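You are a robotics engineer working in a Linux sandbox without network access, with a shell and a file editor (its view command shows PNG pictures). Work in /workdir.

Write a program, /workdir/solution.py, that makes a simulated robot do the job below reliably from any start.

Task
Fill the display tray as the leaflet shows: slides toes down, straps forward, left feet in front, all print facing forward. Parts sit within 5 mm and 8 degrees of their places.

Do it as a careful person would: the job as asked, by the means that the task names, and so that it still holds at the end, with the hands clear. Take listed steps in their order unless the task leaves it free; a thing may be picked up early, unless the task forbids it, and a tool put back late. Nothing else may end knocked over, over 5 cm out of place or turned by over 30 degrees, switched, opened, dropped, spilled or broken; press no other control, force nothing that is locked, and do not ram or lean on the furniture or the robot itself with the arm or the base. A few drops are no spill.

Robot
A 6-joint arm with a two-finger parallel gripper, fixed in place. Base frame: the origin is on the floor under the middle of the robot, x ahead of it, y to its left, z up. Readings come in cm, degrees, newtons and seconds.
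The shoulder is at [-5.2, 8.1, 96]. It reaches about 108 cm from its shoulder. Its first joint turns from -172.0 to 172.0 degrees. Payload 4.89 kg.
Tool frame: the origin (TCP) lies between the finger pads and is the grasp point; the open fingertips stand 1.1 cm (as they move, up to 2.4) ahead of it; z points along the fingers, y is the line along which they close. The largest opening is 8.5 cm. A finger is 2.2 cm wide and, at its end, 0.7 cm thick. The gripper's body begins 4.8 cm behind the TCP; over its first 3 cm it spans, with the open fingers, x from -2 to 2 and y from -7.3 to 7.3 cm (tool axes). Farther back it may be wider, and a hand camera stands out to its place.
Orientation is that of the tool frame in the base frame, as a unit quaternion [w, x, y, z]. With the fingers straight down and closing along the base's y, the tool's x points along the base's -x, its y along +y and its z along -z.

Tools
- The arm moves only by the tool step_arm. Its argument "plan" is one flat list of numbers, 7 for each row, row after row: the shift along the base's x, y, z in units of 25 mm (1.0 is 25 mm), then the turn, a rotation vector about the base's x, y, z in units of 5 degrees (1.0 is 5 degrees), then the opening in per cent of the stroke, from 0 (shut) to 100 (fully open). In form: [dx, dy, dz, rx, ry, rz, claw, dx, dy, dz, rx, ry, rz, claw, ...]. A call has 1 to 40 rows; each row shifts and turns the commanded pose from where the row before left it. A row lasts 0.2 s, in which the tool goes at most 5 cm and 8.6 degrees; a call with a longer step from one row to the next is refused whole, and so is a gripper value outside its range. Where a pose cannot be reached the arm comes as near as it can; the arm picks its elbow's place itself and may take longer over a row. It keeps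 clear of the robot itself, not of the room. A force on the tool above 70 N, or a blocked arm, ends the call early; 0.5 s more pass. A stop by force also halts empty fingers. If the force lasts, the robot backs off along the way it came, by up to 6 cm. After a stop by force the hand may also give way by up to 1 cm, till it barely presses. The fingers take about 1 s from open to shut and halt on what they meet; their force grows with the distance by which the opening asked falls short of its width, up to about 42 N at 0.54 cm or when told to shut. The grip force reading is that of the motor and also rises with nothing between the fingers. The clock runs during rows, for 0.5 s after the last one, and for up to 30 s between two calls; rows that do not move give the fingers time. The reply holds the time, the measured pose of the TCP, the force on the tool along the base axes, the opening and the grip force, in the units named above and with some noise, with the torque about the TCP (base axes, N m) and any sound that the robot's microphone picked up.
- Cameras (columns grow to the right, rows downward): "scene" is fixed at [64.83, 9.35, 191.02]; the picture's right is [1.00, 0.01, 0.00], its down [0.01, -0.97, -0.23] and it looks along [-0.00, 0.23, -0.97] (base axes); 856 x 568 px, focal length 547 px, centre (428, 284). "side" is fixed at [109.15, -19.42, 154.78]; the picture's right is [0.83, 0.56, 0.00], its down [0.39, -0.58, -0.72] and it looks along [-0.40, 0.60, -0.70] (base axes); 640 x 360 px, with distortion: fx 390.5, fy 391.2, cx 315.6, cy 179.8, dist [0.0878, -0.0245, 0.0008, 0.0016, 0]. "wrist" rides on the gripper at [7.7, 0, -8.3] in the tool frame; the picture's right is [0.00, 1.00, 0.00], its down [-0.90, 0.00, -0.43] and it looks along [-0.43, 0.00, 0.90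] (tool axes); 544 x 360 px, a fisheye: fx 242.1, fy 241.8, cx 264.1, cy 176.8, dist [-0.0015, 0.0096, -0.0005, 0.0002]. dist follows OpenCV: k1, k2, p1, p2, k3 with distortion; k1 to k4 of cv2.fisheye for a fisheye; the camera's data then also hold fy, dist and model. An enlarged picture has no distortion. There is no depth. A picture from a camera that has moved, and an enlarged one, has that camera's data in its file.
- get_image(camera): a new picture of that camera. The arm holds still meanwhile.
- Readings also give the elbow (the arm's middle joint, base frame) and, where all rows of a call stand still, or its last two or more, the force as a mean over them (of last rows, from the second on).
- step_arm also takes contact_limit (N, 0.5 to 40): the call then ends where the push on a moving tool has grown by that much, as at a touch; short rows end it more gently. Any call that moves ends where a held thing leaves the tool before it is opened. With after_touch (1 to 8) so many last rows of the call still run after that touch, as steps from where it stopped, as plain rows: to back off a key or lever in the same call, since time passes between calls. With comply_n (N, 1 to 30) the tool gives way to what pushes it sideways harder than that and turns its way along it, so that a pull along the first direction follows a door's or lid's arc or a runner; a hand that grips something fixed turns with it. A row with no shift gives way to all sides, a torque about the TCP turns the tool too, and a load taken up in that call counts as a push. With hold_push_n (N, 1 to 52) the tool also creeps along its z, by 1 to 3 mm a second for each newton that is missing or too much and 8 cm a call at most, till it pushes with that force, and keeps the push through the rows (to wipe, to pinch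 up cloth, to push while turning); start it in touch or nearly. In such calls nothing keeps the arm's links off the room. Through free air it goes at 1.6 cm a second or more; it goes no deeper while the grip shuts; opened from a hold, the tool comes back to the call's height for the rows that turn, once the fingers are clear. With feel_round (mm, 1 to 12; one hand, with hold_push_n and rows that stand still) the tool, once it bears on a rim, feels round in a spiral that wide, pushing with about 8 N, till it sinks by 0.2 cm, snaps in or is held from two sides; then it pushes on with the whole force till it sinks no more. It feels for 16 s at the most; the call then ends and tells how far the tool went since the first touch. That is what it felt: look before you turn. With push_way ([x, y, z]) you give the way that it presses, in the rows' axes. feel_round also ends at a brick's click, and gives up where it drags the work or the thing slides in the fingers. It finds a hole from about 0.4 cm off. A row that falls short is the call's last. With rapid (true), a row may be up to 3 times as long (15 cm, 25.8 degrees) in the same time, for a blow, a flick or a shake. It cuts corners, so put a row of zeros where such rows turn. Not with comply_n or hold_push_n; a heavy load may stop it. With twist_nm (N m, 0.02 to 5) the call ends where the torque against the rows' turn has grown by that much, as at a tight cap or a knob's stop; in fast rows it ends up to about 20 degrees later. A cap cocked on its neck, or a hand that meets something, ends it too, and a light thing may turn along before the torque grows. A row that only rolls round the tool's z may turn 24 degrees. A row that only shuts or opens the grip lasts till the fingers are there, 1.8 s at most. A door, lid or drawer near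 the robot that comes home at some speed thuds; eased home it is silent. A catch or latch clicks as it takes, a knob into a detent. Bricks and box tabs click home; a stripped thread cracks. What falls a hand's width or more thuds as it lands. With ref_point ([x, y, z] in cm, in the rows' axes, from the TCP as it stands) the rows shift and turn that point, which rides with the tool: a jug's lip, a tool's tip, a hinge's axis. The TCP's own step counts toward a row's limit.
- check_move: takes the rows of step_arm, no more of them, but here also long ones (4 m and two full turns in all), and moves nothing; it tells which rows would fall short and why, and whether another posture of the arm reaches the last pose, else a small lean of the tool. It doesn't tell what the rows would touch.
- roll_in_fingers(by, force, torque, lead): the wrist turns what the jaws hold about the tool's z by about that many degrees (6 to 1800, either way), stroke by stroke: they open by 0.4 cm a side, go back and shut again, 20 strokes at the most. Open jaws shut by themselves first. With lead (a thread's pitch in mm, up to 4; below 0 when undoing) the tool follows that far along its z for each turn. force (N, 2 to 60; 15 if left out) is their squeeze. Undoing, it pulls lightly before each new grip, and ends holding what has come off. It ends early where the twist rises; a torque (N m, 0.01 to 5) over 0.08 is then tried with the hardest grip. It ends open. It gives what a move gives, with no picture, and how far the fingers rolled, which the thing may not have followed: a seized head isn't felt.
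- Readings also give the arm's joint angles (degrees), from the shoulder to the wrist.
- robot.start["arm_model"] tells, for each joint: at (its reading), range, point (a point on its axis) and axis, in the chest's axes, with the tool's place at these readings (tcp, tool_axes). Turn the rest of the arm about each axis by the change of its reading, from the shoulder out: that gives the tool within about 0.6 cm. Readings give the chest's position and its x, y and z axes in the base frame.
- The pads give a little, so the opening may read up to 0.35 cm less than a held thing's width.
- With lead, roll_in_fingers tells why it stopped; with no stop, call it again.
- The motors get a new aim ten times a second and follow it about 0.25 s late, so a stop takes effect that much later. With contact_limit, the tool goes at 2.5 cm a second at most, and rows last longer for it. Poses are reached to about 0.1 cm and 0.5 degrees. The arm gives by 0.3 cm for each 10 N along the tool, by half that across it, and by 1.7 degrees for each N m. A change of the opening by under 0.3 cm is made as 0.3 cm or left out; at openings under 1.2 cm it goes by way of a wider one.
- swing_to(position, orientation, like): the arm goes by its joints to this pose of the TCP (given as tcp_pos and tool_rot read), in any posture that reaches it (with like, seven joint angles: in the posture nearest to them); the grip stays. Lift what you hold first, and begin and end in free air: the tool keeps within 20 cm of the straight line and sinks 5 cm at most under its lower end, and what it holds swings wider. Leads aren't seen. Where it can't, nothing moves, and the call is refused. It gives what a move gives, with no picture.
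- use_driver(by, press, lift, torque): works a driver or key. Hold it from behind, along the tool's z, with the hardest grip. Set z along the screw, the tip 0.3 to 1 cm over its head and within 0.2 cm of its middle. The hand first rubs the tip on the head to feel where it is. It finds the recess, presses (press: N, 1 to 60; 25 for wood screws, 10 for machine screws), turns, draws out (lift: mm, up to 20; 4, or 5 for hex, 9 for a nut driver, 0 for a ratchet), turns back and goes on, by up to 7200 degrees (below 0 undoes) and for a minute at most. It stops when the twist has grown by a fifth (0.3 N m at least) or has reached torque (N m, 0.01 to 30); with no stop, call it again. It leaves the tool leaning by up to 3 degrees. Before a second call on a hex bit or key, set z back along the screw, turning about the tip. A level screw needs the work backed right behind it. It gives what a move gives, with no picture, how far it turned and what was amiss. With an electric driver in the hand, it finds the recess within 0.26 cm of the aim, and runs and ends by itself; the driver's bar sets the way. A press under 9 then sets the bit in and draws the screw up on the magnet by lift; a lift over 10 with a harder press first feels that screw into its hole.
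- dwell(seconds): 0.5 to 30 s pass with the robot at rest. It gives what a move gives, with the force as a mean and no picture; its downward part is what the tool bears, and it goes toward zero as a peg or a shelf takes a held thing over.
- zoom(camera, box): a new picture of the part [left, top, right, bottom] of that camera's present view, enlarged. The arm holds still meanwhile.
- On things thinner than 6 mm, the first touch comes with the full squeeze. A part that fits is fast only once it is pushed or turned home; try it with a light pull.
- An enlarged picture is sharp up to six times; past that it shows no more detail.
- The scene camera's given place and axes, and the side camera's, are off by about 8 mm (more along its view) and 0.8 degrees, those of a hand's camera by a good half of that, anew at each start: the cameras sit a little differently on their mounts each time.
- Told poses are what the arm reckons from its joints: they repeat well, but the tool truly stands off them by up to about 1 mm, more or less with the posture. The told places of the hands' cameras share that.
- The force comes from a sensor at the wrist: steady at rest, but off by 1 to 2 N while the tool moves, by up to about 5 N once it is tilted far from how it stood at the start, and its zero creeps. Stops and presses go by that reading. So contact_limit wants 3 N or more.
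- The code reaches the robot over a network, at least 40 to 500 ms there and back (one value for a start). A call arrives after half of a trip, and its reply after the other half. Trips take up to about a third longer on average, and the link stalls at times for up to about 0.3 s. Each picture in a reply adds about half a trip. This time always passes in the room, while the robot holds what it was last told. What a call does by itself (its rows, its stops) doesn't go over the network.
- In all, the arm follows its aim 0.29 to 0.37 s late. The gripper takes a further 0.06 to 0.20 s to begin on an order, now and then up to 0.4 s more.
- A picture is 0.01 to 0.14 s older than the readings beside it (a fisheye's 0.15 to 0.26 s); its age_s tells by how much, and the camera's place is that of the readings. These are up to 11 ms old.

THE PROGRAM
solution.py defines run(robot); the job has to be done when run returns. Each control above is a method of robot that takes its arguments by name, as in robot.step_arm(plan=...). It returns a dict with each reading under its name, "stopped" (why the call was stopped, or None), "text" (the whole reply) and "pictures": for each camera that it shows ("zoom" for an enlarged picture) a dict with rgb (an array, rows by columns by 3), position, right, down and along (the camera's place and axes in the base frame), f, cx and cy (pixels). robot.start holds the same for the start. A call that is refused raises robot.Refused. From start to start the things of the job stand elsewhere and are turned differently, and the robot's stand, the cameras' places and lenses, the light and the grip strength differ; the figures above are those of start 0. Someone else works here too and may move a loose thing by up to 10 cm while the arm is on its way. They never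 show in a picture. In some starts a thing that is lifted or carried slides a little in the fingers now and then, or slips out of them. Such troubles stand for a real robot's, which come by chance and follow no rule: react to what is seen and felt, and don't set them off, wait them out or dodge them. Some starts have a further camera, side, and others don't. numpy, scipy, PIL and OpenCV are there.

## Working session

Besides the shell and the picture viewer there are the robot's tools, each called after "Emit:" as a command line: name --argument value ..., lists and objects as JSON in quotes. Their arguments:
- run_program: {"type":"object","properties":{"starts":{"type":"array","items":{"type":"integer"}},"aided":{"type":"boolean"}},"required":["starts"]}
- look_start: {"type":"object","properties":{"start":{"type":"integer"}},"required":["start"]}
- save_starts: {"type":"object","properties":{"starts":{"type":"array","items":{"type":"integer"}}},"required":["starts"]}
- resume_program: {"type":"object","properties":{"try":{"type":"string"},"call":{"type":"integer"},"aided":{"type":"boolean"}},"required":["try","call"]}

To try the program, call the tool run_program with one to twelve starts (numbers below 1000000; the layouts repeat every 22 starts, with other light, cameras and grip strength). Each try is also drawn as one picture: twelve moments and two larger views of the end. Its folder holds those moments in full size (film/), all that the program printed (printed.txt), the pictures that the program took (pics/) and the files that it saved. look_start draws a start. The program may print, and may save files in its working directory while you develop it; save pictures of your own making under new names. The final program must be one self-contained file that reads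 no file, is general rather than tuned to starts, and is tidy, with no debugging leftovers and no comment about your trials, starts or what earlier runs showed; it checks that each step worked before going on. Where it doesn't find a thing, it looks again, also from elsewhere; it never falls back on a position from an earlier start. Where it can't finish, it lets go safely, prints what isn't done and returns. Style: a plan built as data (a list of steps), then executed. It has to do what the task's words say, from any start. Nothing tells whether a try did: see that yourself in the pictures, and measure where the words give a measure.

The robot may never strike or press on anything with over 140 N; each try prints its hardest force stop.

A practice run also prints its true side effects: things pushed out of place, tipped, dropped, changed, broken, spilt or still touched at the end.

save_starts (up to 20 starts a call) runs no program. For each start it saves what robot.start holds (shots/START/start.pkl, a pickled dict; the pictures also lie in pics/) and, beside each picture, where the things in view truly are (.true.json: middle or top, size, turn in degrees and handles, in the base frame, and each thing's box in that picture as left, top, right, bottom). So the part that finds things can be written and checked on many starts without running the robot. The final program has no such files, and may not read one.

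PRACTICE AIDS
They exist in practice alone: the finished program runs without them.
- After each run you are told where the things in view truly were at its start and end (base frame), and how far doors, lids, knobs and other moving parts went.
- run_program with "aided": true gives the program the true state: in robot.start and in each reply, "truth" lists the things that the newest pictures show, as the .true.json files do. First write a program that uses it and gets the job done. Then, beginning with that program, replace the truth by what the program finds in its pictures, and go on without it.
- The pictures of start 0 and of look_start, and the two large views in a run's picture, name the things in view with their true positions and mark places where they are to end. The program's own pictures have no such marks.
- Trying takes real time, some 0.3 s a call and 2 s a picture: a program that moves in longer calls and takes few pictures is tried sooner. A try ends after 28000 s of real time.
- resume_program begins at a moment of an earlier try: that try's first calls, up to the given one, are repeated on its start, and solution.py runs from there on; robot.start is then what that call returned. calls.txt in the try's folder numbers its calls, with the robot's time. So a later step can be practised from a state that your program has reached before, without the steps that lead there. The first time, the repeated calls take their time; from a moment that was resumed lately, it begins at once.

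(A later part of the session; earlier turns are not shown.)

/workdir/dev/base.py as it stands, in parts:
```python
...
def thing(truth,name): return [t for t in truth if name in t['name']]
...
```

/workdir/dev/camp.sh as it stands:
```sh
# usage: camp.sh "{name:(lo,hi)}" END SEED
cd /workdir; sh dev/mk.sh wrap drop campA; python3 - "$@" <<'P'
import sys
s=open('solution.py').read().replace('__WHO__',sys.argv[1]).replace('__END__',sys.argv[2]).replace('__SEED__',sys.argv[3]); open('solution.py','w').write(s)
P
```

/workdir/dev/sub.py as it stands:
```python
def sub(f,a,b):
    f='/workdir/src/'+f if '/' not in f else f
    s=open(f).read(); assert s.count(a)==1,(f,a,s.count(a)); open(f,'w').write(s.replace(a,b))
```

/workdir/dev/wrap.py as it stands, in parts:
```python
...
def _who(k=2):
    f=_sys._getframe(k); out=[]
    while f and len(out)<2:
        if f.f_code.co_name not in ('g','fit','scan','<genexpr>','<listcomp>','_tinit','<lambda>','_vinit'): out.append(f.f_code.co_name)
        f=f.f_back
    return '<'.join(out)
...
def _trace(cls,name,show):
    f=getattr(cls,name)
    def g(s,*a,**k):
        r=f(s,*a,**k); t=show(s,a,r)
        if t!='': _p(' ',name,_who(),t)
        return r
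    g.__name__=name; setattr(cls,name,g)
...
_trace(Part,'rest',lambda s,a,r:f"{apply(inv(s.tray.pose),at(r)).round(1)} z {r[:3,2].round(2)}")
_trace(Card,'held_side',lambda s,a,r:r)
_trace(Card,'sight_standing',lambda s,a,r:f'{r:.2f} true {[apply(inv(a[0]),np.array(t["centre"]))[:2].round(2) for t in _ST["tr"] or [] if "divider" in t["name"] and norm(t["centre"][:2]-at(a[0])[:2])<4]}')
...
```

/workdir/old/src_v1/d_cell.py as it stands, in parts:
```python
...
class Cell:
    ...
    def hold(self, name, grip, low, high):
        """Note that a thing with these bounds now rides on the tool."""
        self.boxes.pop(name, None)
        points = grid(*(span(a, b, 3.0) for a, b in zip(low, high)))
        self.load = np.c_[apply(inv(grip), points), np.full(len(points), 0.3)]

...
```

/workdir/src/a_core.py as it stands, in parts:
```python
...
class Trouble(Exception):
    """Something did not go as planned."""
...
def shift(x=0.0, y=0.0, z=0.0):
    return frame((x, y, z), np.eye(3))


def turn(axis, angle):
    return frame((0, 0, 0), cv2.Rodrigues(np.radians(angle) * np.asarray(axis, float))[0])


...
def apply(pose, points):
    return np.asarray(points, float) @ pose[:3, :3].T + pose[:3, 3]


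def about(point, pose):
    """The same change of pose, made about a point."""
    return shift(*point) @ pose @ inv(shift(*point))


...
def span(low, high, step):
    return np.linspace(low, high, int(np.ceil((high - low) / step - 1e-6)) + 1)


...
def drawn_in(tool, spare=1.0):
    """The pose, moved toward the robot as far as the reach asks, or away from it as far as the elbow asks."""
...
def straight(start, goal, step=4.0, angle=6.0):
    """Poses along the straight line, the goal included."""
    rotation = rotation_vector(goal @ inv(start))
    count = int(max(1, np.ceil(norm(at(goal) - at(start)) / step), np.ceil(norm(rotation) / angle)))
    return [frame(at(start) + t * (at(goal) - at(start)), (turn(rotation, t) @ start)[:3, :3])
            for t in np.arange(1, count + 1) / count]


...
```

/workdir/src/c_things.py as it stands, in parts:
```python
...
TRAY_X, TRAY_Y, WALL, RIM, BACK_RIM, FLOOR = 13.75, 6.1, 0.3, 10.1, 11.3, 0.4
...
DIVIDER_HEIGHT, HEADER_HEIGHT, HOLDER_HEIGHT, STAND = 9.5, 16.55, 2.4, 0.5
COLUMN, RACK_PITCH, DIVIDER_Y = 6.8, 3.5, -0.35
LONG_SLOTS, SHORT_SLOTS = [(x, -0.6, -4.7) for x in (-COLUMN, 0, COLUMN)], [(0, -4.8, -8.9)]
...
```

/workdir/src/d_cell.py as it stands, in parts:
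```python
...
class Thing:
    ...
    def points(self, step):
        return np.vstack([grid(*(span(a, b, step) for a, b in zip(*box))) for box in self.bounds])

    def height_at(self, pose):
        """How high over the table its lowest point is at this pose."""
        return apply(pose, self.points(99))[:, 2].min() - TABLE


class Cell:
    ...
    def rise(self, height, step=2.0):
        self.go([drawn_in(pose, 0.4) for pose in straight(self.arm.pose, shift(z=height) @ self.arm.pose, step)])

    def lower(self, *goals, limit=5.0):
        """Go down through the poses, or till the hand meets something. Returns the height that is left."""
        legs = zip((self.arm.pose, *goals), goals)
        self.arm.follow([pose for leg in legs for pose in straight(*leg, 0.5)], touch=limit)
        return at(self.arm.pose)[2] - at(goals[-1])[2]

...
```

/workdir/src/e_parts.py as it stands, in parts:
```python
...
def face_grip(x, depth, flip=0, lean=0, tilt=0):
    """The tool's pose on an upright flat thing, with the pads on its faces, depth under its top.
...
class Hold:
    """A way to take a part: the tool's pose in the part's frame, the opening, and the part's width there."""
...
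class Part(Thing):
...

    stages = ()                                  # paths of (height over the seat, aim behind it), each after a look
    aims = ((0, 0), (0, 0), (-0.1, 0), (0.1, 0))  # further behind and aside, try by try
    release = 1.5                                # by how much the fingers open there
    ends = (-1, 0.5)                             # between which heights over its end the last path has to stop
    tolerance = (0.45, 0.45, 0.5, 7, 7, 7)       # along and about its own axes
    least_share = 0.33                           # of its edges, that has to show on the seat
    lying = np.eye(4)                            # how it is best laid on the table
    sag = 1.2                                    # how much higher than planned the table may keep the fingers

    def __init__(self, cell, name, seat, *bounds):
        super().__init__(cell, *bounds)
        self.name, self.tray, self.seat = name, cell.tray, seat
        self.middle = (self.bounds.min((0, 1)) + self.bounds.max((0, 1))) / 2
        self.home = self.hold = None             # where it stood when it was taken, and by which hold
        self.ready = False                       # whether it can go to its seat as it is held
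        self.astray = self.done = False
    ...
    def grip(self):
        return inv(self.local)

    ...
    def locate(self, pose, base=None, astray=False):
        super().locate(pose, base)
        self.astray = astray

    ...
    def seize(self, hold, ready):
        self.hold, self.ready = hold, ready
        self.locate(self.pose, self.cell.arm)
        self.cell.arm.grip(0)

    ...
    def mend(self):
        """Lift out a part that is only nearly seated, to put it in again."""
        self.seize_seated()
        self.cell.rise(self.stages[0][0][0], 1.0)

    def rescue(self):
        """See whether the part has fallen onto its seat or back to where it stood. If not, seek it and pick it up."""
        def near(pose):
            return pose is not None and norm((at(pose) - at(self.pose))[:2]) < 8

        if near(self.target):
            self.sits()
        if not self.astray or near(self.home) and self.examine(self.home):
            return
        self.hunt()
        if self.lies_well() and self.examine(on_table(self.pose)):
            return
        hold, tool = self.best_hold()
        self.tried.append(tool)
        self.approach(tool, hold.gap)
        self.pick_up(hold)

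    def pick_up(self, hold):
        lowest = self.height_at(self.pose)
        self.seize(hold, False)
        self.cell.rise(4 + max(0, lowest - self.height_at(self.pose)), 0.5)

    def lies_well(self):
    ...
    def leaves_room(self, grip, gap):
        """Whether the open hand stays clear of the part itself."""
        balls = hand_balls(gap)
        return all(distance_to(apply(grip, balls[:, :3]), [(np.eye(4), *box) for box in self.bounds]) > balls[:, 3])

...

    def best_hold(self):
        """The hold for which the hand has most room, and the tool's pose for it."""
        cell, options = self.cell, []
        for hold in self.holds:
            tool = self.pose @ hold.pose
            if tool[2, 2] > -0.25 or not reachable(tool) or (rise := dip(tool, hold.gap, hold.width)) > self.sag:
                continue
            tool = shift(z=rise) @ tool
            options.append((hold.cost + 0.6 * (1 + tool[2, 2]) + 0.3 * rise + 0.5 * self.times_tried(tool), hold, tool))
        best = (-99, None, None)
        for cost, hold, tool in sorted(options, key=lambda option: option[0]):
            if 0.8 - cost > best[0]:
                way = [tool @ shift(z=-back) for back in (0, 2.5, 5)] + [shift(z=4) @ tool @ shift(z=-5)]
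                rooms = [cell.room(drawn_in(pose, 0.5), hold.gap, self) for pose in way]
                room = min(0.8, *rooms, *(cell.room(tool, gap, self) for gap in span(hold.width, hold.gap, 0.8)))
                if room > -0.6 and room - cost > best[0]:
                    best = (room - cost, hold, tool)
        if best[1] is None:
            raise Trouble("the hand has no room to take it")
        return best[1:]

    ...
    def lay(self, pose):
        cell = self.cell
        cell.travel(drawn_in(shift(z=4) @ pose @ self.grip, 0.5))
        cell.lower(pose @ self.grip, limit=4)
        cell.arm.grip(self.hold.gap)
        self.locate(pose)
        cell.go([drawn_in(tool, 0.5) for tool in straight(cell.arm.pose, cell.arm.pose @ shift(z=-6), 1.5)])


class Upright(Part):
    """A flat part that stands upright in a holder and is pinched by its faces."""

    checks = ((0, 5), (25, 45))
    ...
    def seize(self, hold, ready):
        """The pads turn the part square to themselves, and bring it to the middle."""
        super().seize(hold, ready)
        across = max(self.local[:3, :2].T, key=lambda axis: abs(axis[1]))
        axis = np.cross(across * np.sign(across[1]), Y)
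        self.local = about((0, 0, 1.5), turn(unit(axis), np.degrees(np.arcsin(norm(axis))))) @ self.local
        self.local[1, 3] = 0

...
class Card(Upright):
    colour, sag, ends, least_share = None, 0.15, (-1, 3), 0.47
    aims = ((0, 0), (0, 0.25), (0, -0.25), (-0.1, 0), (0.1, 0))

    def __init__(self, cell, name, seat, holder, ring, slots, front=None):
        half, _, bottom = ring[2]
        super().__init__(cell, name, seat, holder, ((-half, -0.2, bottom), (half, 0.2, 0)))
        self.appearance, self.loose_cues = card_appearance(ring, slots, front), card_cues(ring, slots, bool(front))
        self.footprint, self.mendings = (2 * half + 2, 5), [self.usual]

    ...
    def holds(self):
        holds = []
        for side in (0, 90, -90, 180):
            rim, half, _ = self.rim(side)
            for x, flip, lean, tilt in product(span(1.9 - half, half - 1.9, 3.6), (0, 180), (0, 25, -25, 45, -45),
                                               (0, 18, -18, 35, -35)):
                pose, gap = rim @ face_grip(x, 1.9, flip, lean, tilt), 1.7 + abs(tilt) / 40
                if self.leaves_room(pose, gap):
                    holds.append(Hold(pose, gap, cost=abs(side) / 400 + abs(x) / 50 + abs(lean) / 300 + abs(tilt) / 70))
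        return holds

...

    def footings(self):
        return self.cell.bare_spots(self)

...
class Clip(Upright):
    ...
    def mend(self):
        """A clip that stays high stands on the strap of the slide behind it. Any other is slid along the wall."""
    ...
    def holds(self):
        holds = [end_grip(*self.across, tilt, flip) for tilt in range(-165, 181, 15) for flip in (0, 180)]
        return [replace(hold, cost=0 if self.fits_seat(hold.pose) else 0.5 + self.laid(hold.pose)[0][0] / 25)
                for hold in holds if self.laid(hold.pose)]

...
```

```bash
cd /workdir; cat > /tmp/e.py <<'E'
exec(open('dev/sub.py').read())
sub('e_parts.py','''        lowest = self.height_at(self.pose)
        self.seize(hold, False)
        self.cell.rise(4 + max(0, lowest - self.height_at(self.pose)), 0.5)
''','''        self.seize(hold, False)
        self.cell.rise(4, 0.5)
''')
s=open('src/e_parts.py').read()
a=s.index('    def pick_up(self, hold):\n        """If the fingers'); b=s.index('    def footings(self):\n        return')
s=s[:a]+'''    def jam(self):
        """The card's lowest corner and, if it stands a little askew between the tray's walls, by how much."""
        corner = min(self.points(99), key=lambda point: apply(self.pose, point)[2])
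        x, y, z = self.pose[2, :3]
        skew = (np.degrees(np.arctan2(x, z)) + 45) % 90 - 45
        inside = all(abs(apply(inv(self.tray.pose) @ self.pose, corner)) < (TRAY_X + 0.3, TRAY_Y, RIM))
        return corner, skew * (inside and abs(y) < 0.35 and abs(skew) < 12)

    def costs(self):
        """A jammed card is taken near its high end."""
        pull = 0.5 if self.jam()[1] else 0
        return [hold.cost - pull * at(self.pose @ hold.pose)[2] for hold in self.holds]

    def pick_up(self, hold):
        """Push a jammed card plumb before lifting it. If something else comes up with a card, put both back."""
        cell, pose, (corner, skew) = self.cell, self.pose, self.jam()
        arm, start, unloaded = cell.arm, cell.arm.pose, cell.arm.force[2]
        self.seize(hold, False)
        if skew:
            cell.lower(self.pose @ about(corner, turn(Y, skew)) @ self.grip, limit=15)
        for height in (2, 2 + max(0, self.height_at(pose) - self.height_at(self.pose))):
            cell.rise(height, 0.5)
            if overloaded := unloaded - arm.force[2] > CARD_WEIGHT * 2 * self.half * self.height + 0.45:
                break
        if overloaded or arm.width > hold.width + 0.2:
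            cell.lower(start, limit=8)
            self.open_and_leave(pose)
            self.astray = True
            raise Trouble("something else came up with it")

'''+s[b:]
open('src/e_parts.py','w').write(s)
sub('e_parts.py','''        cell.lower(pose @ self.grip, limit=4)
        cell.arm.grip(self.hold.gap)
        self.locate(pose)
        cell.go([drawn_in(tool, 0.5) for tool in straight(cell.arm.pose, cell.arm.pose @ shift(z=-6), 1.5)])
''','''        cell.lower(pose @ self.grip, limit=4)
        self.open_and_leave(pose)

    def open_and_leave(self, pose):
        arm = self.cell.arm
        arm.grip(self.hold.gap)
        self.locate(pose)
        self.cell.go([drawn_in(tool, 0.5) for tool in straight(arm.pose, arm.pose @ shift(z=-6), 1.5)])
''')
sub('e_parts.py','''        for hold in self.holds:
            tool = self.pose @ hold.pose
''','''        for hold, cost in zip(self.holds, self.costs()):
            tool = self.pose @ hold.pose
''')
sub('e_parts.py','options.append((hold.cost + 0.6','options.append((cost + 0.6')
sub('e_parts.py','''    def best_hold(self):''','''    def costs(self):
        return [hold.cost for hold in self.holds]

    def best_hold(self):''')
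sub('e_parts.py','''            for x, flip, lean, tilt in product(span(1.9 - half, half - 1.9, 3.6), (0, 180), (0, 25, -25, 45, -45),
                                               (0, 18, -18, 35, -35)):
                pose, gap = rim @ face_grip(x, 1.9, flip, lean, tilt), 1.7 + abs(tilt) / 40
                if self.leaves_room(pose, gap):
                    holds.append(Hold(pose, gap, cost=abs(side) / 400 + abs(x) / 50 + abs(lean) / 300 + abs(tilt) / 70))
''','''            places = [(x, depth) for depth in (1.9, 1.0) for x in span(depth - half, half - depth, 2 + half / 8)]
            for (x, depth), flip, lean, tilt in product(places, (0, 180), (0, 25, -25, 45, -45), (0, 18, -18, 35, -35)):
                pose, gap = rim @ face_grip(x, depth, flip, lean, tilt), 1.7 + abs(tilt) / 40 * (depth > 1)
                cost = abs(side) / 400 + abs(x) / 50 + abs(lean) / 300 + abs(tilt) / 70 + (1.9 - depth) / 3
                if self.leaves_room(pose, gap):
                    holds.append(Hold(pose, gap, cost=cost))
''')
sub('e_parts.py','''    def footings(self):
        """While''','''    def rescue(self):
        """Nothing keeps this card plumb in the tray, so it is put in anew even if it has fallen onto its seat."""
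        super().rescue()
        if self.done:
            self.done = False
            self.mend()

    def footings(self):
        """While''')
sub('c_things.py','COLUMN, RACK_PITCH,','CARD_WEIGHT = 0.0012                             # N for each square cm\nCOLUMN, RACK_PITCH,')
sub('dev/wrap.py',"_trace(Card,'held_side'","_trace(Cell,'rise',lambda s,a,r:f'{a[0]:.1f} F {s.arm.force} w {s.arm.width}' if 'pick_up' in _who(3) else '')\n_trace(Part,'approach',lambda s,a,r:f'F {s.cell.arm.force}')\n_trace(Card,'held_side'")
E
python3 /tmp/e.py; grep -n "best = (-99" src/e_parts.py
python3 dev/bh.py 33 129 144 "left short divider" | head -5; echo; python3 dev/bh.py 33 124 183 "middle short divider" | head -4;echo; python3 dev/bh.py 32 117 75 "long divider" | head -5; echo;  python3 dev/bh.py 33 135 168 "left short divider" | head -4
```

```text
327:        best = (-99, None, None)
[ 0.7 -0.6 -0.3] 0.31 ('middle short divider', 0) [-4.7 -0.5 -6.3] 1.13 [ 0.82  0.15 -0.56]
[ 0.7 -0.3 -0.7] 0.19 ('middle short divider', 0) [-4.7 -0.3 -6.6] 0.96 [ 0.54  0.41 -0.74]
[ 0.6 -0.6 -0.6] 0.15 ('middle short divider', 0) [-4.8 -0.5 -6.5] 1.2 [ 0.63  0.13 -0.77]
[ 0.9 -0.3 -0.4] 0.13 ('middle short divider', 0) [-4.6 -0.3 -6.3] 0.89 [ 0.76  0.43 -0.49]
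[ 0.7  0.  -0.7] 0.12 ('middle short divider', 0) [-4.7  0.  -6.6] 0.7 [ 0.39  0.67 -0.63]

[-0.9 -0.3 -0.4] 0.31 ('Tray0', 4) [ 4.6 -0.3 -1.3] 0.94 [ 0.69  0.66 -0.31]
[-0.7 -0.3 -0.7] 0.14 ('Tray0', 4) [ 4.7 -0.3 -1.6] 1.01 [ 0.87  0.39 -0.3 ]
[-0.7 -0.6 -0.3] 0.12 ('Tray0', 4) [ 4.7 -0.5 -1.3] 1.18 [ 0.6   0.57 -0.57]
[ 0.3 -0.6 -0.7] 0.04 ('left short divider', 0) [ 0.3 -0.5 -0.7] 0.88 [ 0.58 -0.59 -0.56]

[-0.7  0.  -0.7] -0.02 ('Tray0', 0) [12.7  0.  -6.6] 0.7 [-0.59  0.42 -0.69]
[-0.6  0.6 -0.6] -0.12 ('Tray0', 0) [12.8  0.5 -6.5] 1.2 [-0.07  0.72 -0.69]
[-0.7  0.6 -0.3] -0.19 ('Tray0', 4) [12.7  0.5 -3.8] 1.13 [-0.14  0.87 -0.47]
[-0.7  0.3 -0.7] -0.2 ('Tray0', 0) [12.7  0.3 -6.6] 0.96 [-0.34  0.6  -0.72]
[ 0.6  0.6 -0.6] -0.24 ('Tray0', 0) [-12.8   0.5  -6.5] 1.2 [ 0.7  -0.15 -0.7 ]

[ 0.  -0.3 -1. ] -8 ('table',) [-3.5 -0.3 -1.8] 0.33 [-0.25  0.9  -0.36]
[ 0.  -0.6 -0.8] -8 ('table',) [-3.5 -0.5 -1.7] 0.57 [-0.2   0.76 -0.62]
[ 0.4 -0.3 -0.9] -8 ('table',) [-3.2 -0.3 -1.7] 0.41 [ 0.16  0.92 -0.35]
[ 0.3 -0.6 -0.7] -8 ('table',) [-3.2 -0.5 -1.6] 0.65 [ 0.15  0.78 -0.6 ]
```

```bash
cd /workdir; cat > /tmp/e.py <<'E'
exec(open('dev/sub.py').read())
s=open('src/e_parts.py').read()
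a=s.index('        best = (-99, None, None)'); b=s.index('        if best[1] is None:')
s=s[:a]+'''        best = (-99, None, None)
        for cost, hold, tool in sorted(options, key=lambda option: option[0]):
            way = [(pose, hold.gap) for pose in (tool, tool @ shift(z=-2.5), tool @ shift(z=-5))]
            way += [(tool, gap) for gap in span(hold.width, hold.gap, 0.8)[:-1]]
            room = 0.8
            for pose, gap in way + [(shift(z=4) @ way[2][0], hold.gap)]:
                if worth(room) - cost > best[0]:
                    room = min(room, cell.room(drawn_in(pose, 0.5), gap, self))
            if room > -0.6 and worth(room) - cost > best[0]:
                best = (worth(room) - cost, hold, tool)
'''+s[b:]
open('src/e_parts.py','w').write(s)
sub('e_parts.py','''        cell, options = self.cell, []
''','''        def worth(room):
            return room + self.caution * min(room, 0.3)

        cell, options = self.cell, []
''')
sub('e_parts.py','''    sag = 1.2 ''','''    caution = 0                                  # how much more the last bit of room round the fingers counts
    sag = 1.2 ''')
sub('e_parts.py','colour, sag, ends, least_share = None, 0.15, (-1, 3), 0.47','colour, caution, sag, ends, least_share = None, 3, 0.15, (-1, 3), 0.47')
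E
python3 /tmp/e.py
cat > dev/campA.py <<'E'

# ---- campaign: drop chosen parts till they have to be hunted
_DR['did']={}
_take=Upright.take
_WHO=__WHO__
def _tk(s):
    if 'seed' not in _DR: _DR['seed']=_DR['rng'].seed(int(1000*norm(at(s.cell.tray.pose)))+__SEED__)
    key=next((k for k in _WHO if k in s.name),None); _DR['left']=None
    if key and _DR['did'].get(s.name,0)<3 and not s.tried:
        _DR['did'][s.name]=_DR['did'].get(s.name,0)+1; _DR['left']=_DR['rng'].randrange(*_WHO[key]); _p('PLANNED',_DR['left'])
    _take(s)
Upright.take=_tk
PLAN=PLAN[:__END__]
TRIES=14
E
cat > dev/cv.sh <<'E'
# usage: cv.sh RUN [starts] : digest of a campaign
cd /workdir; R=$(printf %03d $1); shift
for r in runs/${R}_start*; do s=${r##*start}; [ $# -gt 0 ] && ! echo " $* " | grep -q " $s " && continue
echo "== $s $(tail -1 $r/printed.txt | cut -c1-70)"; grep -E "STEP|TROUBLE|\]   hunt|\]   best_hold|held_side|MOVED disp| mend$|STOP row  ?[0-9]+: the held|Error|shove" $r/log.txt | grep -vE "not in the fingers|did not get through" | sed -E 's/[a-z_]+<[a-z_]+//; s/ [0-9]+s\]//; s/ err \[.*//; s/ way \[[^]]*\]//; s/ world \[[^]]*\]//; s/: the held thing.*/ DROP/; s/TROUBLE \(.(.*).,\)/!\1/; s/ +/ /g; s/best_hold cost/BH/; s/held_side/side/; s/STEP/\n/; s/ short divider//; s/the fingers met something on their way to it/met/' | tr '\n' ' ' | cut -c1-${W:-700}; echo; done
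E
sh dev/camp.sh "{'long':(1,9),'short':(1,13)}" 5 1
```

```text
(no output)
```

Emit:
run_program --starts '[123,124,125,126,127,128,129,132,133,134]' --aided true

```text
start 123: the program ran to its end; ended at 1596 s after 569 calls; force stops 0; side effects: none; picture: runs/035_start123/film.png
truly, at the start (base frame, cm): display tray middle [56.4, 57.2, 79.6], turned -48.0 degrees; long divider middle [47.3, 48.5, 79.2], turned -32.0 degrees; short divider middle [74.7, 21.8, 79.2], turned 40.0 degrees; short divider middle [77.0, 19.2, 79.2], turned 40.0 degrees; short divider middle [79.2, 16.5, 79.2], turned 40.0 degrees; pink left-foot toddler slide middle [32.5, 60.5, 76.4], turned -49.0 degrees; pink right-foot toddler slide middle [85.6, 38.8, 76.4], turned 124.0 degrees; pink size clip middle [41.4, 41.8, 77.1], turned -50.0 degrees; green left-foot toddler slide middle [61.6, 33.2, 76.4], turned -56.0 degrees; green right-foot toddler slide middle [40.1, 77.0, 76.4], turned -45.0 degrees; green size clip middle [34.4, 50.3, 77.1], turned -50.0 degrees; orange left-foot toddler slide middle [33.7, 85.8, 76.4], turned 144.0 degrees; orange right-foot toddler slide middle [73.3, 46.2, 76.4], turned -41.0 degrees; orange size clip middle [44.9, 37.6, 77.1], turned -50.0 degrees; purple left-foot toddler slide middle [66.5, 24.9, 76.4], turned 137.0 degrees; purple right-foot toddler slide middle [26.7, 66.5, 76.4], turned -47.0 degrees
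truly, at the end (base frame, cm): display tray middle [55.6, 56.5, 79.6], turned -48.0 degrees; long divider middle [55.4, 56.2, 79.1], turned -48.0 degrees; short divider middle [85.3, 28.0, 74.1], turned 107.0 degrees; short divider middle [77.0, 19.1, 79.2], turned 40.0 degrees; short divider middle [79.3, 16.4, 79.2], turned 40.0 degrees; pink left-foot toddler slide middle [32.5, 60.5, 76.4], turned -49.0 degrees; pink right-foot toddler slide middle [85.6, 38.8, 76.4], turned 124.0 degrees; pink size clip middle [41.3, 41.7, 77.1], turned -50.0 degrees; green left-foot toddler slide middle [61.6, 33.2, 76.4], turned -56.0 degrees; green right-foot toddler slide middle [40.1, 77.0, 76.4], turned -45.0 degrees; green size clip middle [34.3, 50.0, 77.1], turned -50.0 degrees; orange left-foot toddler slide middle [33.7, 85.8, 76.4], turned 144.0 degrees; orange right-foot toddler slide middle [72.4, 46.2, 76.4], turned -47.0 degrees; orange size clip middle [44.9, 37.5, 77.1], turned -50.0 degrees; purple left-foot toddler slide middle [66.5, 24.9, 76.4], turned 137.0 degrees; purple right-foot toddler slide middle [26.7, 66.5, 76.4], turned -47.0 degrees
Stopped (left short divider: the hand has no room to take it). Not done: short dividers.

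start 124: the program did not end by itself; ended at 678 s after 244 calls; force stops 0; side effects: show long is still touched; picture: runs/035_start124/film.png
truly, at the start (base frame, cm): display tray middle [58.2, 64.6, 79.6], turned -45.0 degrees; long divider middle [49.6, 55.3, 79.2], turned -36.0 degrees; short divider middle [85.2, 34.4, 79.2], turned 18.0 degrees; short divider middle [86.3, 31.1, 79.2], turned 18.0 degrees; short divider middle [87.4, 27.8, 79.2], turned 18.0 degrees; pink left-foot toddler slide middle [33.0, 69.3, 76.4], turned -43.0 degrees; pink right-foot toddler slide middle [81.3, 47.2, 76.4], turned 135.0 degrees; pink size clip middle [42.0, 49.7, 77.1], turned -46.0 degrees; green left-foot toddler slide middle [60.9, 38.5, 76.4], turned -54.0 degrees; green right-foot toddler slide middle [44.5, 91.7, 76.4], turned -55.0 degrees; green size clip middle [34.5, 57.7, 77.1], turned -46.0 degrees; orange left-foot toddler slide middle [31.2, 93.1, 76.4], turned 143.0 degrees; orange right-foot toddler slide middle [75.9, 52.6, 76.4], turned -44.0 degrees; orange size clip middle [45.8, 45.7, 77.1], turned -46.0 degrees; purple left-foot toddler slide middle [66.8, 31.4, 76.4], turned 139.0 degrees; purple right-foot toddler slide middle [25.3, 73.6, 76.4], turned -49.0 degrees
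truly, at the end (base frame, cm): display tray middle [59.1, 67.0, 79.6], turned -36.0 degrees; long divider middle [58.9, 66.8, 87.1], turned 144.0 degrees; short divider middle [85.2, 34.4, 79.2], turned 18.0 degrees; short divider middle [86.3, 31.1, 79.2], turned 18.0 degrees; short divider middle [87.4, 27.8, 79.2], turned 18.0 degrees; pink left-foot toddler slide middle [33.0, 69.3, 76.4], turned -43.0 degrees; pink right-foot toddler slide middle [81.3, 47.2, 76.4], turned 135.0 degrees; pink size clip middle [42.0, 49.7, 77.1], turned -46.0 degrees; green left-foot toddler slide middle [60.9, 38.5, 76.4], turned -54.0 degrees; green right-foot toddler slide middle [44.5, 91.7, 76.4], turned -55.0 degrees; green size clip middle [34.5, 57.7, 77.1], turned -46.0 degrees; orange left-foot toddler slide middle [31.2, 93.1, 76.4], turned 143.0 degrees; orange right-foot toddler slide middle [75.9, 52.6, 76.4], turned -44.0 degrees; orange size clip middle [45.8, 45.7, 77.1], turned -46.0 degrees; purple left-foot toddler slide middle [66.8, 31.4, 76.4], turned 139.0 degrees; purple right-foot toddler slide middle [25.3, 73.6, 76.4], turned -49.0 degrees

start 125: the program ran to its end; ended at 1159 s after 339 calls; force stops 0; side effects: none; picture: runs/035_start125/film.png
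truly, at the start (base frame, cm): display tray middle [65.1, 62.0, 79.6], turned -44.0 degrees; long divider middle [55.0, 56.2, 79.2], turned -39.0 degrees; short divider middle [84.1, 30.5, 79.2], turned 33.0 degrees; short divider middle [86.0, 27.6, 79.2], turned 33.0 degrees; short divider middle [87.9, 24.7, 79.2], turned 33.0 degrees; pink left-foot toddler slide middle [40.0, 67.5, 76.4], turned -42.0 degrees; pink right-foot toddler slide middle [89.9, 47.6, 76.4], turned 125.0 degrees; pink size clip middle [48.3, 47.9, 77.1], turned -45.0 degrees; green left-foot toddler slide middle [69.2, 39.8, 76.4], turned -48.0 degrees; green right-foot toddler slide middle [45.7, 85.9, 76.4], turned -36.0 degrees; green size clip middle [40.5, 55.6, 77.1], turned -45.0 degrees; orange left-foot toddler slide middle [28.5, 83.4, 76.4], turned 149.0 degrees; orange right-foot toddler slide middle [81.3, 51.6, 76.4], turned -43.0 degrees; orange size clip middle [52.3, 44.1, 77.1], turned -45.0 degrees; purple left-foot toddler slide middle [73.4, 31.9, 76.4], turned 134.0 degrees; purple right-foot toddler slide middle [33.0, 71.9, 76.4], turned -45.0 degrees
truly, at the end (base frame, cm): display tray middle [65.1, 62.0, 79.6], turned -44.0 degrees; long divider middle [52.4, 52.2, 75.9], turned -42.0 degrees; short divider middle [84.1, 30.5, 79.2], turned 33.0 degrees; short divider middle [86.0, 27.6, 79.2], turned 33.0 degrees; short divider middle [87.9, 24.7, 79.2], turned 33.0 degrees; pink left-foot toddler slide middle [40.0, 67.5, 76.4], turned -42.0 degrees; pink right-foot toddler slide middle [89.9, 47.6, 76.4], turned 125.0 degrees; pink size clip middle [48.3, 47.9, 77.1], turned -45.0 degrees; green left-foot toddler slide middle [69.2, 39.8, 76.4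], turned -48.0 degrees; green right-foot toddler slide middle [45.7, 85.9, 76.4], turned -36.0 degrees; green size clip middle [40.5, 55.6, 77.1], turned -45.0 degrees; orange left-foot toddler slide middle [28.5, 83.4, 76.4], turned 149.0 degrees; orange right-foot toddler slide middle [81.3, 51.6, 76.4], turned -43.0 degrees; orange size clip middle [52.3, 44.1, 77.1], turned -45.0 degrees; purple left-foot toddler slide middle [73.4, 31.9, 76.4], turned 134.0 degrees; purple right-foot toddler slide middle [33.0, 71.9, 76.4], turned -45.0 degrees
Stopped (long divider: the hand has no room to take it). Not done: long divider, tray within reach, short dividers.

start 126: the program ran to its end; ended at 1213 s after 453 calls; force stops 0; side effects: none; picture: runs/035_start126/film.png
truly, at the start (base frame, cm): display tray middle [54.8, 52.9, 79.6], turned -48.0 degrees; long divider middle [43.5, 44.4, 79.2], turned -49.0 degrees; short divider middle [72.1, 16.4, 79.2], turned 45.0 degrees; short divider middle [74.5, 13.9, 79.2], turned 45.0 degrees; short divider middle [77.0, 11.5, 79.2], turned 45.0 degrees; pink left-foot toddler slide middle [28.1, 55.9, 76.4], turned -44.0 degrees; pink right-foot toddler slide middle [80.1, 32.2, 76.4], turned 117.0 degrees; pink size clip middle [38.6, 38.5, 77.1], turned -46.0 degrees; green left-foot toddler slide middle [56.8, 26.2, 76.4], turned -45.0 degrees; green right-foot toddler slide middle [47.0, 84.2, 76.4], turned -14.0 degrees; green size clip middle [31.0, 46.5, 77.1], turned -46.0 degrees; orange left-foot toddler slide middle [16.2, 74.3, 76.4], turned 132.0 degrees; orange right-foot toddler slide middle [73.4, 43.4, 76.4], turned -39.0 degrees; orange size clip middle [42.4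, 34.6, 77.1], turned -46.0 degrees; purple left-foot toddler slide middle [65.1, 19.6, 76.4], turned 135.0 degrees; purple right-foot toddler slide middle [23.8, 64.0, 76.4], turned -37.0 degrees
truly, at the end (base frame, cm): display tray middle [54.8, 52.8, 79.6], turned -48.0 degrees; long divider middle [54.6, 52.5, 79.1], turned -49.0 degrees; short divider middle [50.1, 57.6, 79.1], turned 41.0 degrees; short divider middle [54.6, 52.6, 79.1], turned 41.0 degrees; short divider middle [59.0, 47.4, 79.1], turned -138.0 degrees; pink left-foot toddler slide middle [28.1, 55.9, 76.4], turned -44.0 degrees; pink right-foot toddler slide middle [80.1, 32.2, 76.4], turned 117.0 degrees; pink size clip middle [38.6, 38.5, 77.1], turned -46.0 degrees; green left-foot toddler slide middle [56.8, 26.2, 76.4], turned -45.0 degrees; green right-foot toddler slide middle [47.0, 84.2, 76.4], turned -14.0 degrees; green size clip middle [31.0, 46.5, 77.1], turned -46.0 degrees; orange left-foot toddler slide middle [16.2, 74.3, 76.4], turned 132.0 degrees; orange right-foot toddler slide middle [73.4, 43.4, 76.4], turned -39.0 degrees; orange size clip middle [42.4, 34.6, 77.1], turned -46.0 degrees; purple left-foot toddler slide middle [63.8, 20.2, 76.4], turned 141.0 degrees; purple right-foot toddler slide middle [23.8, 64.0, 76.4], turned -37.0 degrees
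The tray is filled.

start 127: the program ran to its end; ended at 1327 s after 473 calls; force stops 0; side effects: none; picture: runs/035_start127/film.png
truly, at the start (base frame, cm): display tray middle [41.9, 63.8, 79.6], turned -41.0 degrees; long divider middle [32.9, 52.5, 79.2], turned -42.0 degrees; short divider middle [68.1, 29.5, 79.2], turned 37.0 degrees; short divider middle [70.2, 26.8, 79.2], turned 37.0 degrees; short divider middle [72.3, 24.0, 79.2], turned 37.0 degrees; pink left-foot toddler slide middle [17.4, 65.9, 76.4], turned -45.0 degrees; pink right-foot toddler slide middle [71.7, 47.1, 76.4], turned 134.0 degrees; pink size clip middle [28.4, 46.5, 77.1], turned -43.0 degrees; green left-foot toddler slide middle [48.3, 39.0, 76.4], turned -45.0 degrees; green right-foot toddler slide middle [29.5, 93.4, 76.4], turned -52.0 degrees; green size clip middle [20.4, 54.1, 77.1], turned -43.0 degrees; orange left-foot toddler slide middle [11.9, 90.1, 76.4], turned 149.0 degrees; orange right-foot toddler slide middle [62.0, 53.3, 76.4], turned -59.0 degrees; orange size clip middle [32.5, 42.8, 77.1], turned -43.0 degrees; purple left-foot toddler slide middle [59.3, 34.9, 76.4], turned 126.0 degrees; purple right-foot toddler slide middle [11.6, 73.0, 76.4], turned -50.0 degrees
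truly, at the end (base frame, cm): display tray middle [42.9, 65.2, 79.6], turned -49.0 degrees; long divider middle [42.6, 65.0, 79.1], turned 131.0 degrees; short divider middle [38.1, 70.0, 79.1], turned 41.0 degrees; short divider middle [42.5, 65.0, 79.1], turned -139.0 degrees; short divider middle [47.1, 59.9, 79.1], turned 41.0 degrees; pink left-foot toddler slide middle [17.4, 65.9, 76.4], turned -45.0 degrees; pink right-foot toddler slide middle [71.7, 47.1, 76.4], turned 134.0 degrees; pink size clip middle [28.4, 46.5, 77.1], turned -43.0 degrees; green left-foot toddler slide middle [48.3, 39.0, 76.4], turned -45.0 degrees; green right-foot toddler slide middle [29.5, 93.4, 76.4], turned -52.0 degrees; green size clip middle [20.4, 54.1, 77.1], turned -43.0 degrees; orange left-foot toddler slide middle [11.9, 90.1, 76.4], turned 149.0 degrees; orange right-foot toddler slide middle [62.0, 53.3, 76.4], turned -59.0 degrees; orange size clip middle [32.5, 42.8, 77.1], turned -43.0 degrees; purple left-foot toddler slide middle [59.3, 34.9, 76.4], turned 126.0 degrees; purple right-foot toddler slide middle [11.6, 73.0, 76.4], turned -50.0 degrees
The tray is filled.

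start 128: the program ran to its end; ended at 1333 s after 529 calls; force stops 0; side effects: none; picture: runs/035_start128/film.png
truly, at the start (base frame, cm): display tray middle [50.8, 57.2, 79.6], turned -44.0 degrees; long divider middle [39.5, 46.7, 79.2], turned -51.0 degrees; short divider middle [71.1, 22.1, 79.2], turned 69.0 degrees; short divider middle [74.4, 20.8, 79.2], turned 69.0 degrees; short divider middle [77.7, 19.6, 79.2], turned 69.0 degrees; pink left-foot toddler slide middle [27.2, 62.4, 76.4], turned -43.0 degrees; pink right-foot toddler slide middle [75.8, 41.6, 76.4], turned 136.0 degrees; pink size clip middle [34.0, 41.8, 77.1], turned -48.0 degrees; green left-foot toddler slide middle [54.3, 32.7, 76.4], turned -35.0 degrees; green right-foot toddler slide middle [37.3, 81.2, 76.4], turned -49.0 degrees; green size clip middle [26.6, 50.0, 77.1], turned -48.0 degrees; orange left-foot toddler slide middle [24.9, 88.0, 76.4], turned 133.0 degrees; orange right-foot toddler slide middle [69.4, 48.1, 76.4], turned -44.0 degrees; orange size clip middle [37.7, 37.7, 77.1], turned -48.0 degrees; purple left-foot toddler slide middle [62.6, 27.9, 76.4], turned 137.0 degrees; purple right-foot toddler slide middle [21.1, 68.6, 76.4], turned -47.0 degrees
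truly, at the end (base frame, cm): display tray middle [50.5, 56.8, 79.6], turned -44.0 degrees; long divider middle [50.3, 56.5, 79.1], turned -44.0 degrees; short divider middle [45.5, 61.2, 79.1], turned 44.0 degrees; short divider middle [50.3, 56.5, 79.1], turned 45.0 degrees; short divider middle [55.2, 51.7, 79.1], turned -134.0 degrees; pink left-foot toddler slide middle [27.2, 62.4, 76.4], turned -43.0 degrees; pink right-foot toddler slide middle [75.8, 41.6, 76.4], turned 136.0 degrees; pink size clip middle [33.5, 41.4, 77.1], turned -50.0 degrees; green left-foot toddler slide middle [54.3, 32.7, 76.4], turned -35.0 degrees; green right-foot toddler slide middle [37.3, 81.2, 76.4], turned -49.0 degrees; green size clip middle [26.5, 49.8, 77.1], turned -51.0 degrees; orange left-foot toddler slide middle [24.9, 88.0, 76.4], turned 133.0 degrees; orange right-foot toddler slide middle [69.4, 48.1, 76.4], turned -44.0 degrees; orange size clip middle [37.0, 37.2, 77.1], turned -50.0 degrees; purple left-foot toddler slide middle [62.6, 27.9, 76.4], turned 137.0 degrees; purple right-foot toddler slide middle [21.1, 68.6, 76.4], turned -47.0 degrees
The tray is filled.

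start 129: the program ran to its end; ended at 1595 s after 521 calls; force stops 0; side effects: none; picture: runs/035_start129/film.png
truly, at the start (base frame, cm): display tray middle [52.0, 60.1, 79.6], turned -46.0 degrees; long divider middle [45.0, 49.6, 79.2], turned -35.0 degrees; short divider middle [75.0, 26.4, 79.2], turned 36.0 degrees; short divider middle [77.1, 23.5, 79.2], turned 36.0 degrees; short divider middle [79.1, 20.7, 79.2], turned 36.0 degrees; pink left-foot toddler slide middle [31.3, 68.1, 76.4], turned -43.0 degrees; pink right-foot toddler slide middle [77.1, 41.7, 76.4], turned 131.0 degrees; pink size clip middle [37.8, 44.3, 77.1], turned -42.0 degrees; green left-foot toddler slide middle [58.0, 35.3, 76.4], turned -49.0 degrees; green right-foot toddler slide middle [44.9, 86.3, 76.4], turned -54.0 degrees; green size clip middle [29.6, 51.6, 77.1], turned -42.0 degrees; orange left-foot toddler slide middle [16.3, 80.0, 76.4], turned 119.0 degrees; orange right-foot toddler slide middle [69.6, 48.0, 76.4], turned -56.0 degrees; orange size clip middle [41.9, 40.6, 77.1], turned -42.0 degrees; purple left-foot toddler slide middle [64.3, 29.0, 76.4], turned 139.0 degrees; purple right-foot toddler slide middle [22.0, 70.5, 76.4], turned -47.0 degrees
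truly, at the end (base frame, cm): display tray middle [52.0, 60.1, 79.6], turned -46.0 degrees; long divider middle [51.7, 59.9, 79.1], turned -46.0 degrees; short divider middle [70.0, 15.2, 75.3], turned 125.0 degrees; short divider middle [76.8, 23.0, 79.2], turned 35.0 degrees; short divider middle [79.4, 20.9, 79.2], turned 35.0 degrees; pink left-foot toddler slide middle [31.3, 68.1, 76.4], turned -43.0 degrees; pink right-foot toddler slide middle [77.1, 41.7, 76.4], turned 131.0 degrees; pink size clip middle [37.8, 44.3, 77.1], turned -42.0 degrees; green left-foot toddler slide middle [58.0, 35.3, 76.4], turned -49.0 degrees; green right-foot toddler slide middle [44.9, 86.3, 76.4], turned -54.0 degrees; green size clip middle [29.6, 51.6, 77.1], turned -42.0 degrees; orange left-foot toddler slide middle [16.3, 80.0, 76.4], turned 119.0 degrees; orange right-foot toddler slide middle [70.3, 47.3, 76.4], turned -50.0 degrees; orange size clip middle [41.9, 40.6, 77.1], turned -42.0 degrees; purple left-foot toddler slide middle [64.3, 29.0, 76.4], turned 139.0 degrees; purple right-foot toddler slide middle [22.0, 70.5, 76.4], turned -47.0 degrees
Stopped (left short divider: the fingers met something on their way to it). Not done: short dividers.

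start 132: the program ran to its end; ended at 999 s after 392 calls; force stops 0; side effects: none; picture: runs/035_start132/film.png
truly, at the start (base frame, cm): display tray middle [60.0, 50.8, 79.6], turned -43.0 degrees; long divider middle [50.3, 44.6, 79.2], turned -38.0 degrees; short divider middle [83.5, 18.4, 79.2], turned 31.0 degrees; short divider middle [85.3, 15.4, 79.2], turned 31.0 degrees; short divider middle [87.1, 12.4, 79.2], turned 31.0 degrees; pink left-foot toddler slide middle [36.2, 56.3, 76.4], turned -45.0 degrees; pink right-foot toddler slide middle [91.7, 37.1, 76.4], turned 102.0 degrees; pink size clip middle [45.1, 38.8, 77.1], turned -45.0 degrees; green left-foot toddler slide middle [65.6, 27.8, 76.4], turned -46.0 degrees; green right-foot toddler slide middle [47.6, 83.7, 76.4], turned -33.0 degrees; green size clip middle [37.3, 46.7, 77.1], turned -45.0 degrees; orange left-foot toddler slide middle [32.3, 85.0, 76.4], turned 142.0 degrees; orange right-foot toddler slide middle [77.4, 40.0, 76.4], turned -50.0 degrees; orange size clip middle [48.9, 34.9, 77.1], turned -45.0 degrees; purple left-foot toddler slide middle [76.1, 25.1, 76.4], turned 134.0 degrees; purple right-foot toddler slide middle [30.3, 63.4, 76.4], turned -50.0 degrees
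truly, at the end (base frame, cm): display tray middle [59.6, 50.1, 79.6], turned -43.0 degrees; long divider middle [59.4, 49.9, 79.1], turned -43.0 degrees; short divider middle [54.4, 54.5, 79.1], turned 47.0 degrees; short divider middle [59.4, 49.9, 79.1], turned 47.0 degrees; short divider middle [64.3, 45.2, 79.1], turned 48.0 degrees; pink left-foot toddler slide middle [36.2, 56.3, 76.4], turned -45.0 degrees; pink right-foot toddler slide middle [91.7, 37.1, 76.4], turned 102.0 degrees; pink size clip middle [45.1, 38.8, 77.1], turned -45.0 degrees; green left-foot toddler slide middle [65.6, 27.8, 76.4], turned -46.0 degrees; green right-foot toddler slide middle [47.6, 83.7, 76.4], turned -33.0 degrees; green size clip middle [37.3, 46.7, 77.1], turned -45.0 degrees; orange left-foot toddler slide middle [32.3, 85.0, 76.4], turned 142.0 degrees; orange right-foot toddler slide middle [77.4, 40.0, 76.4], turned -50.0 degrees; orange size clip middle [48.9, 34.9, 77.1], turned -45.0 degrees; purple left-foot toddler slide middle [76.3, 26.0, 76.4], turned 132.0 degrees; purple right-foot toddler slide middle [30.3, 63.4, 76.4], turned -50.0 degrees
The tray is filled.

start 133: the program ran to its end; ended at 995 s after 381 calls; force stops 0; side effects: none; picture: runs/035_start133/film.png
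truly, at the start (base frame, cm): display tray middle [55.4, 55.3, 79.6], turned -40.0 degrees; long divider middle [47.4, 47.1, 79.2], turned -42.0 degrees; short divider middle [80.2, 26.6, 79.2], turned 35.0 degrees; short divider middle [82.3, 23.7, 79.2], turned 35.0 degrees; short divider middle [84.3, 20.9, 79.2], turned 35.0 degrees; pink left-foot toddler slide middle [31.4, 58.6, 76.4], turned -42.0 degrees; pink right-foot toddler slide middle [80.7, 39.1, 76.4], turned 141.0 degrees; pink size clip middle [42.2, 41.7, 77.1], turned -49.0 degrees; green left-foot toddler slide middle [61.4, 31.1, 76.4], turned -44.0 degrees; green right-foot toddler slide middle [52.2, 84.3, 76.4], turned -37.0 degrees; green size clip middle [34.9, 49.9, 77.1], turned -49.0 degrees; orange left-foot toddler slide middle [32.6, 84.6, 76.4], turned 123.0 degrees; orange right-foot toddler slide middle [74.2, 44.6, 76.4], turned -43.0 degrees; orange size clip middle [45.8, 37.5, 77.1], turned -49.0 degrees; purple left-foot toddler slide middle [68.6, 26.3, 76.4], turned 136.0 degrees; purple right-foot toddler slide middle [24.9, 66.2, 76.4], turned -47.0 degrees
truly, at the end (base frame, cm): display tray middle [55.2, 55.2, 79.6], turned -39.0 degrees; long divider middle [54.9, 55.0, 79.1], turned -39.0 degrees; short divider middle [49.6, 59.2, 79.1], turned -129.0 degrees; short divider middle [54.9, 55.0, 79.1], turned 51.0 degrees; short divider middle [60.2, 50.7, 79.1], turned 51.0 degrees; pink left-foot toddler slide middle [31.4, 58.6, 76.4], turned -42.0 degrees; pink right-foot toddler slide middle [80.9, 40.7, 76.4], turned 132.0 degrees; pink size clip middle [42.2, 41.7, 77.1], turned -49.0 degrees; green left-foot toddler slide middle [61.4, 31.1, 76.4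], turned -44.0 degrees; green right-foot toddler slide middle [52.2, 84.3, 76.4], turned -37.0 degrees; green size clip middle [34.9, 49.9, 77.1], turned -49.0 degrees; orange left-foot toddler slide middle [32.6, 84.6, 76.4], turned 123.0 degrees; orange right-foot toddler slide middle [74.6, 44.7, 76.4], turned -44.0 degrees; orange size clip middle [45.8, 37.5, 77.1], turned -49.0 degrees; purple left-foot toddler slide middle [68.7, 26.3, 76.4], turned 150.0 degrees; purple right-foot toddler slide middle [24.9, 66.2, 76.4], turned -47.0 degrees
The tray is filled.

start 134: the program ran to its end; ended at 1010 s after 381 calls; force stops 0; side effects: none; picture: runs/035_start134/film.png
truly, at the start (base frame, cm): display tray middle [46.4, 65.9, 79.6], turned -41.0 degrees; long divider middle [37.2, 57.6, 79.2], turned -46.0 degrees; short divider middle [76.1, 38.2, 79.2], turned 52.0 degrees; short divider middle [78.9, 36.0, 79.2], turned 52.0 degrees; short divider middle [81.7, 33.9, 79.2], turned 52.0 degrees; pink left-foot toddler slide middle [22.2, 71.9, 76.4], turned -50.0 degrees; pink right-foot toddler slide middle [74.3, 49.3, 76.4], turned 127.0 degrees; pink size clip middle [31.6, 53.2, 77.1], turned -50.0 degrees; green left-foot toddler slide middle [51.4, 44.0, 76.4], turned -45.0 degrees; green right-foot toddler slide middle [32.2, 88.7, 76.4], turned -68.0 degrees; green size clip middle [24.6, 61.6, 77.1], turned -50.0 degrees; orange left-foot toddler slide middle [19.0, 96.3, 76.4], turned 113.0 degrees; orange right-foot toddler slide middle [64.5, 56.7, 76.4], turned -42.0 degrees; orange size clip middle [35.2, 49.0, 77.1], turned -50.0 degrees; purple left-foot toddler slide middle [60.9, 36.8, 76.4], turned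 128.0 degrees; purple right-foot toddler slide middle [16.3, 78.3, 76.4], turned -45.0 degrees
truly, at the end (base frame, cm): display tray middle [47.2, 67.4, 79.6], turned -33.0 degrees; long divider middle [47.0, 67.2, 79.1], turned 148.0 degrees; short divider middle [41.3, 70.8, 79.1], turned 58.0 degrees; short divider middle [47.0, 67.2, 79.1], turned 58.0 degrees; short divider middle [52.7, 63.6, 79.1], turned 58.0 degrees; pink left-foot toddler slide middle [22.2, 71.9, 76.4], turned -50.0 degrees; pink right-foot toddler slide middle [74.3, 49.4, 76.4], turned 127.0 degrees; pink size clip middle [31.6, 53.2, 77.1], turned -50.0 degrees; green left-foot toddler slide middle [51.4, 44.0, 76.4], turned -45.0 degrees; green right-foot toddler slide middle [32.2, 88.7, 76.4], turned -68.0 degrees; green size clip middle [24.6, 61.6, 77.1], turned -50.0 degrees; orange left-foot toddler slide middle [19.0, 96.3, 76.4], turned 113.0 degrees; orange right-foot toddler slide middle [61.5, 56.6, 76.4], turned -42.0 degrees; orange size clip middle [35.2, 49.0, 77.1], turned -50.0 degrees; purple left-foot toddler slide middle [60.9, 36.8, 76.4], turned 128.0 degrees; purple right-foot toddler slide middle [16.3, 78.3, 76.4], turned -45.0 degrees
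The tray is filled.
```

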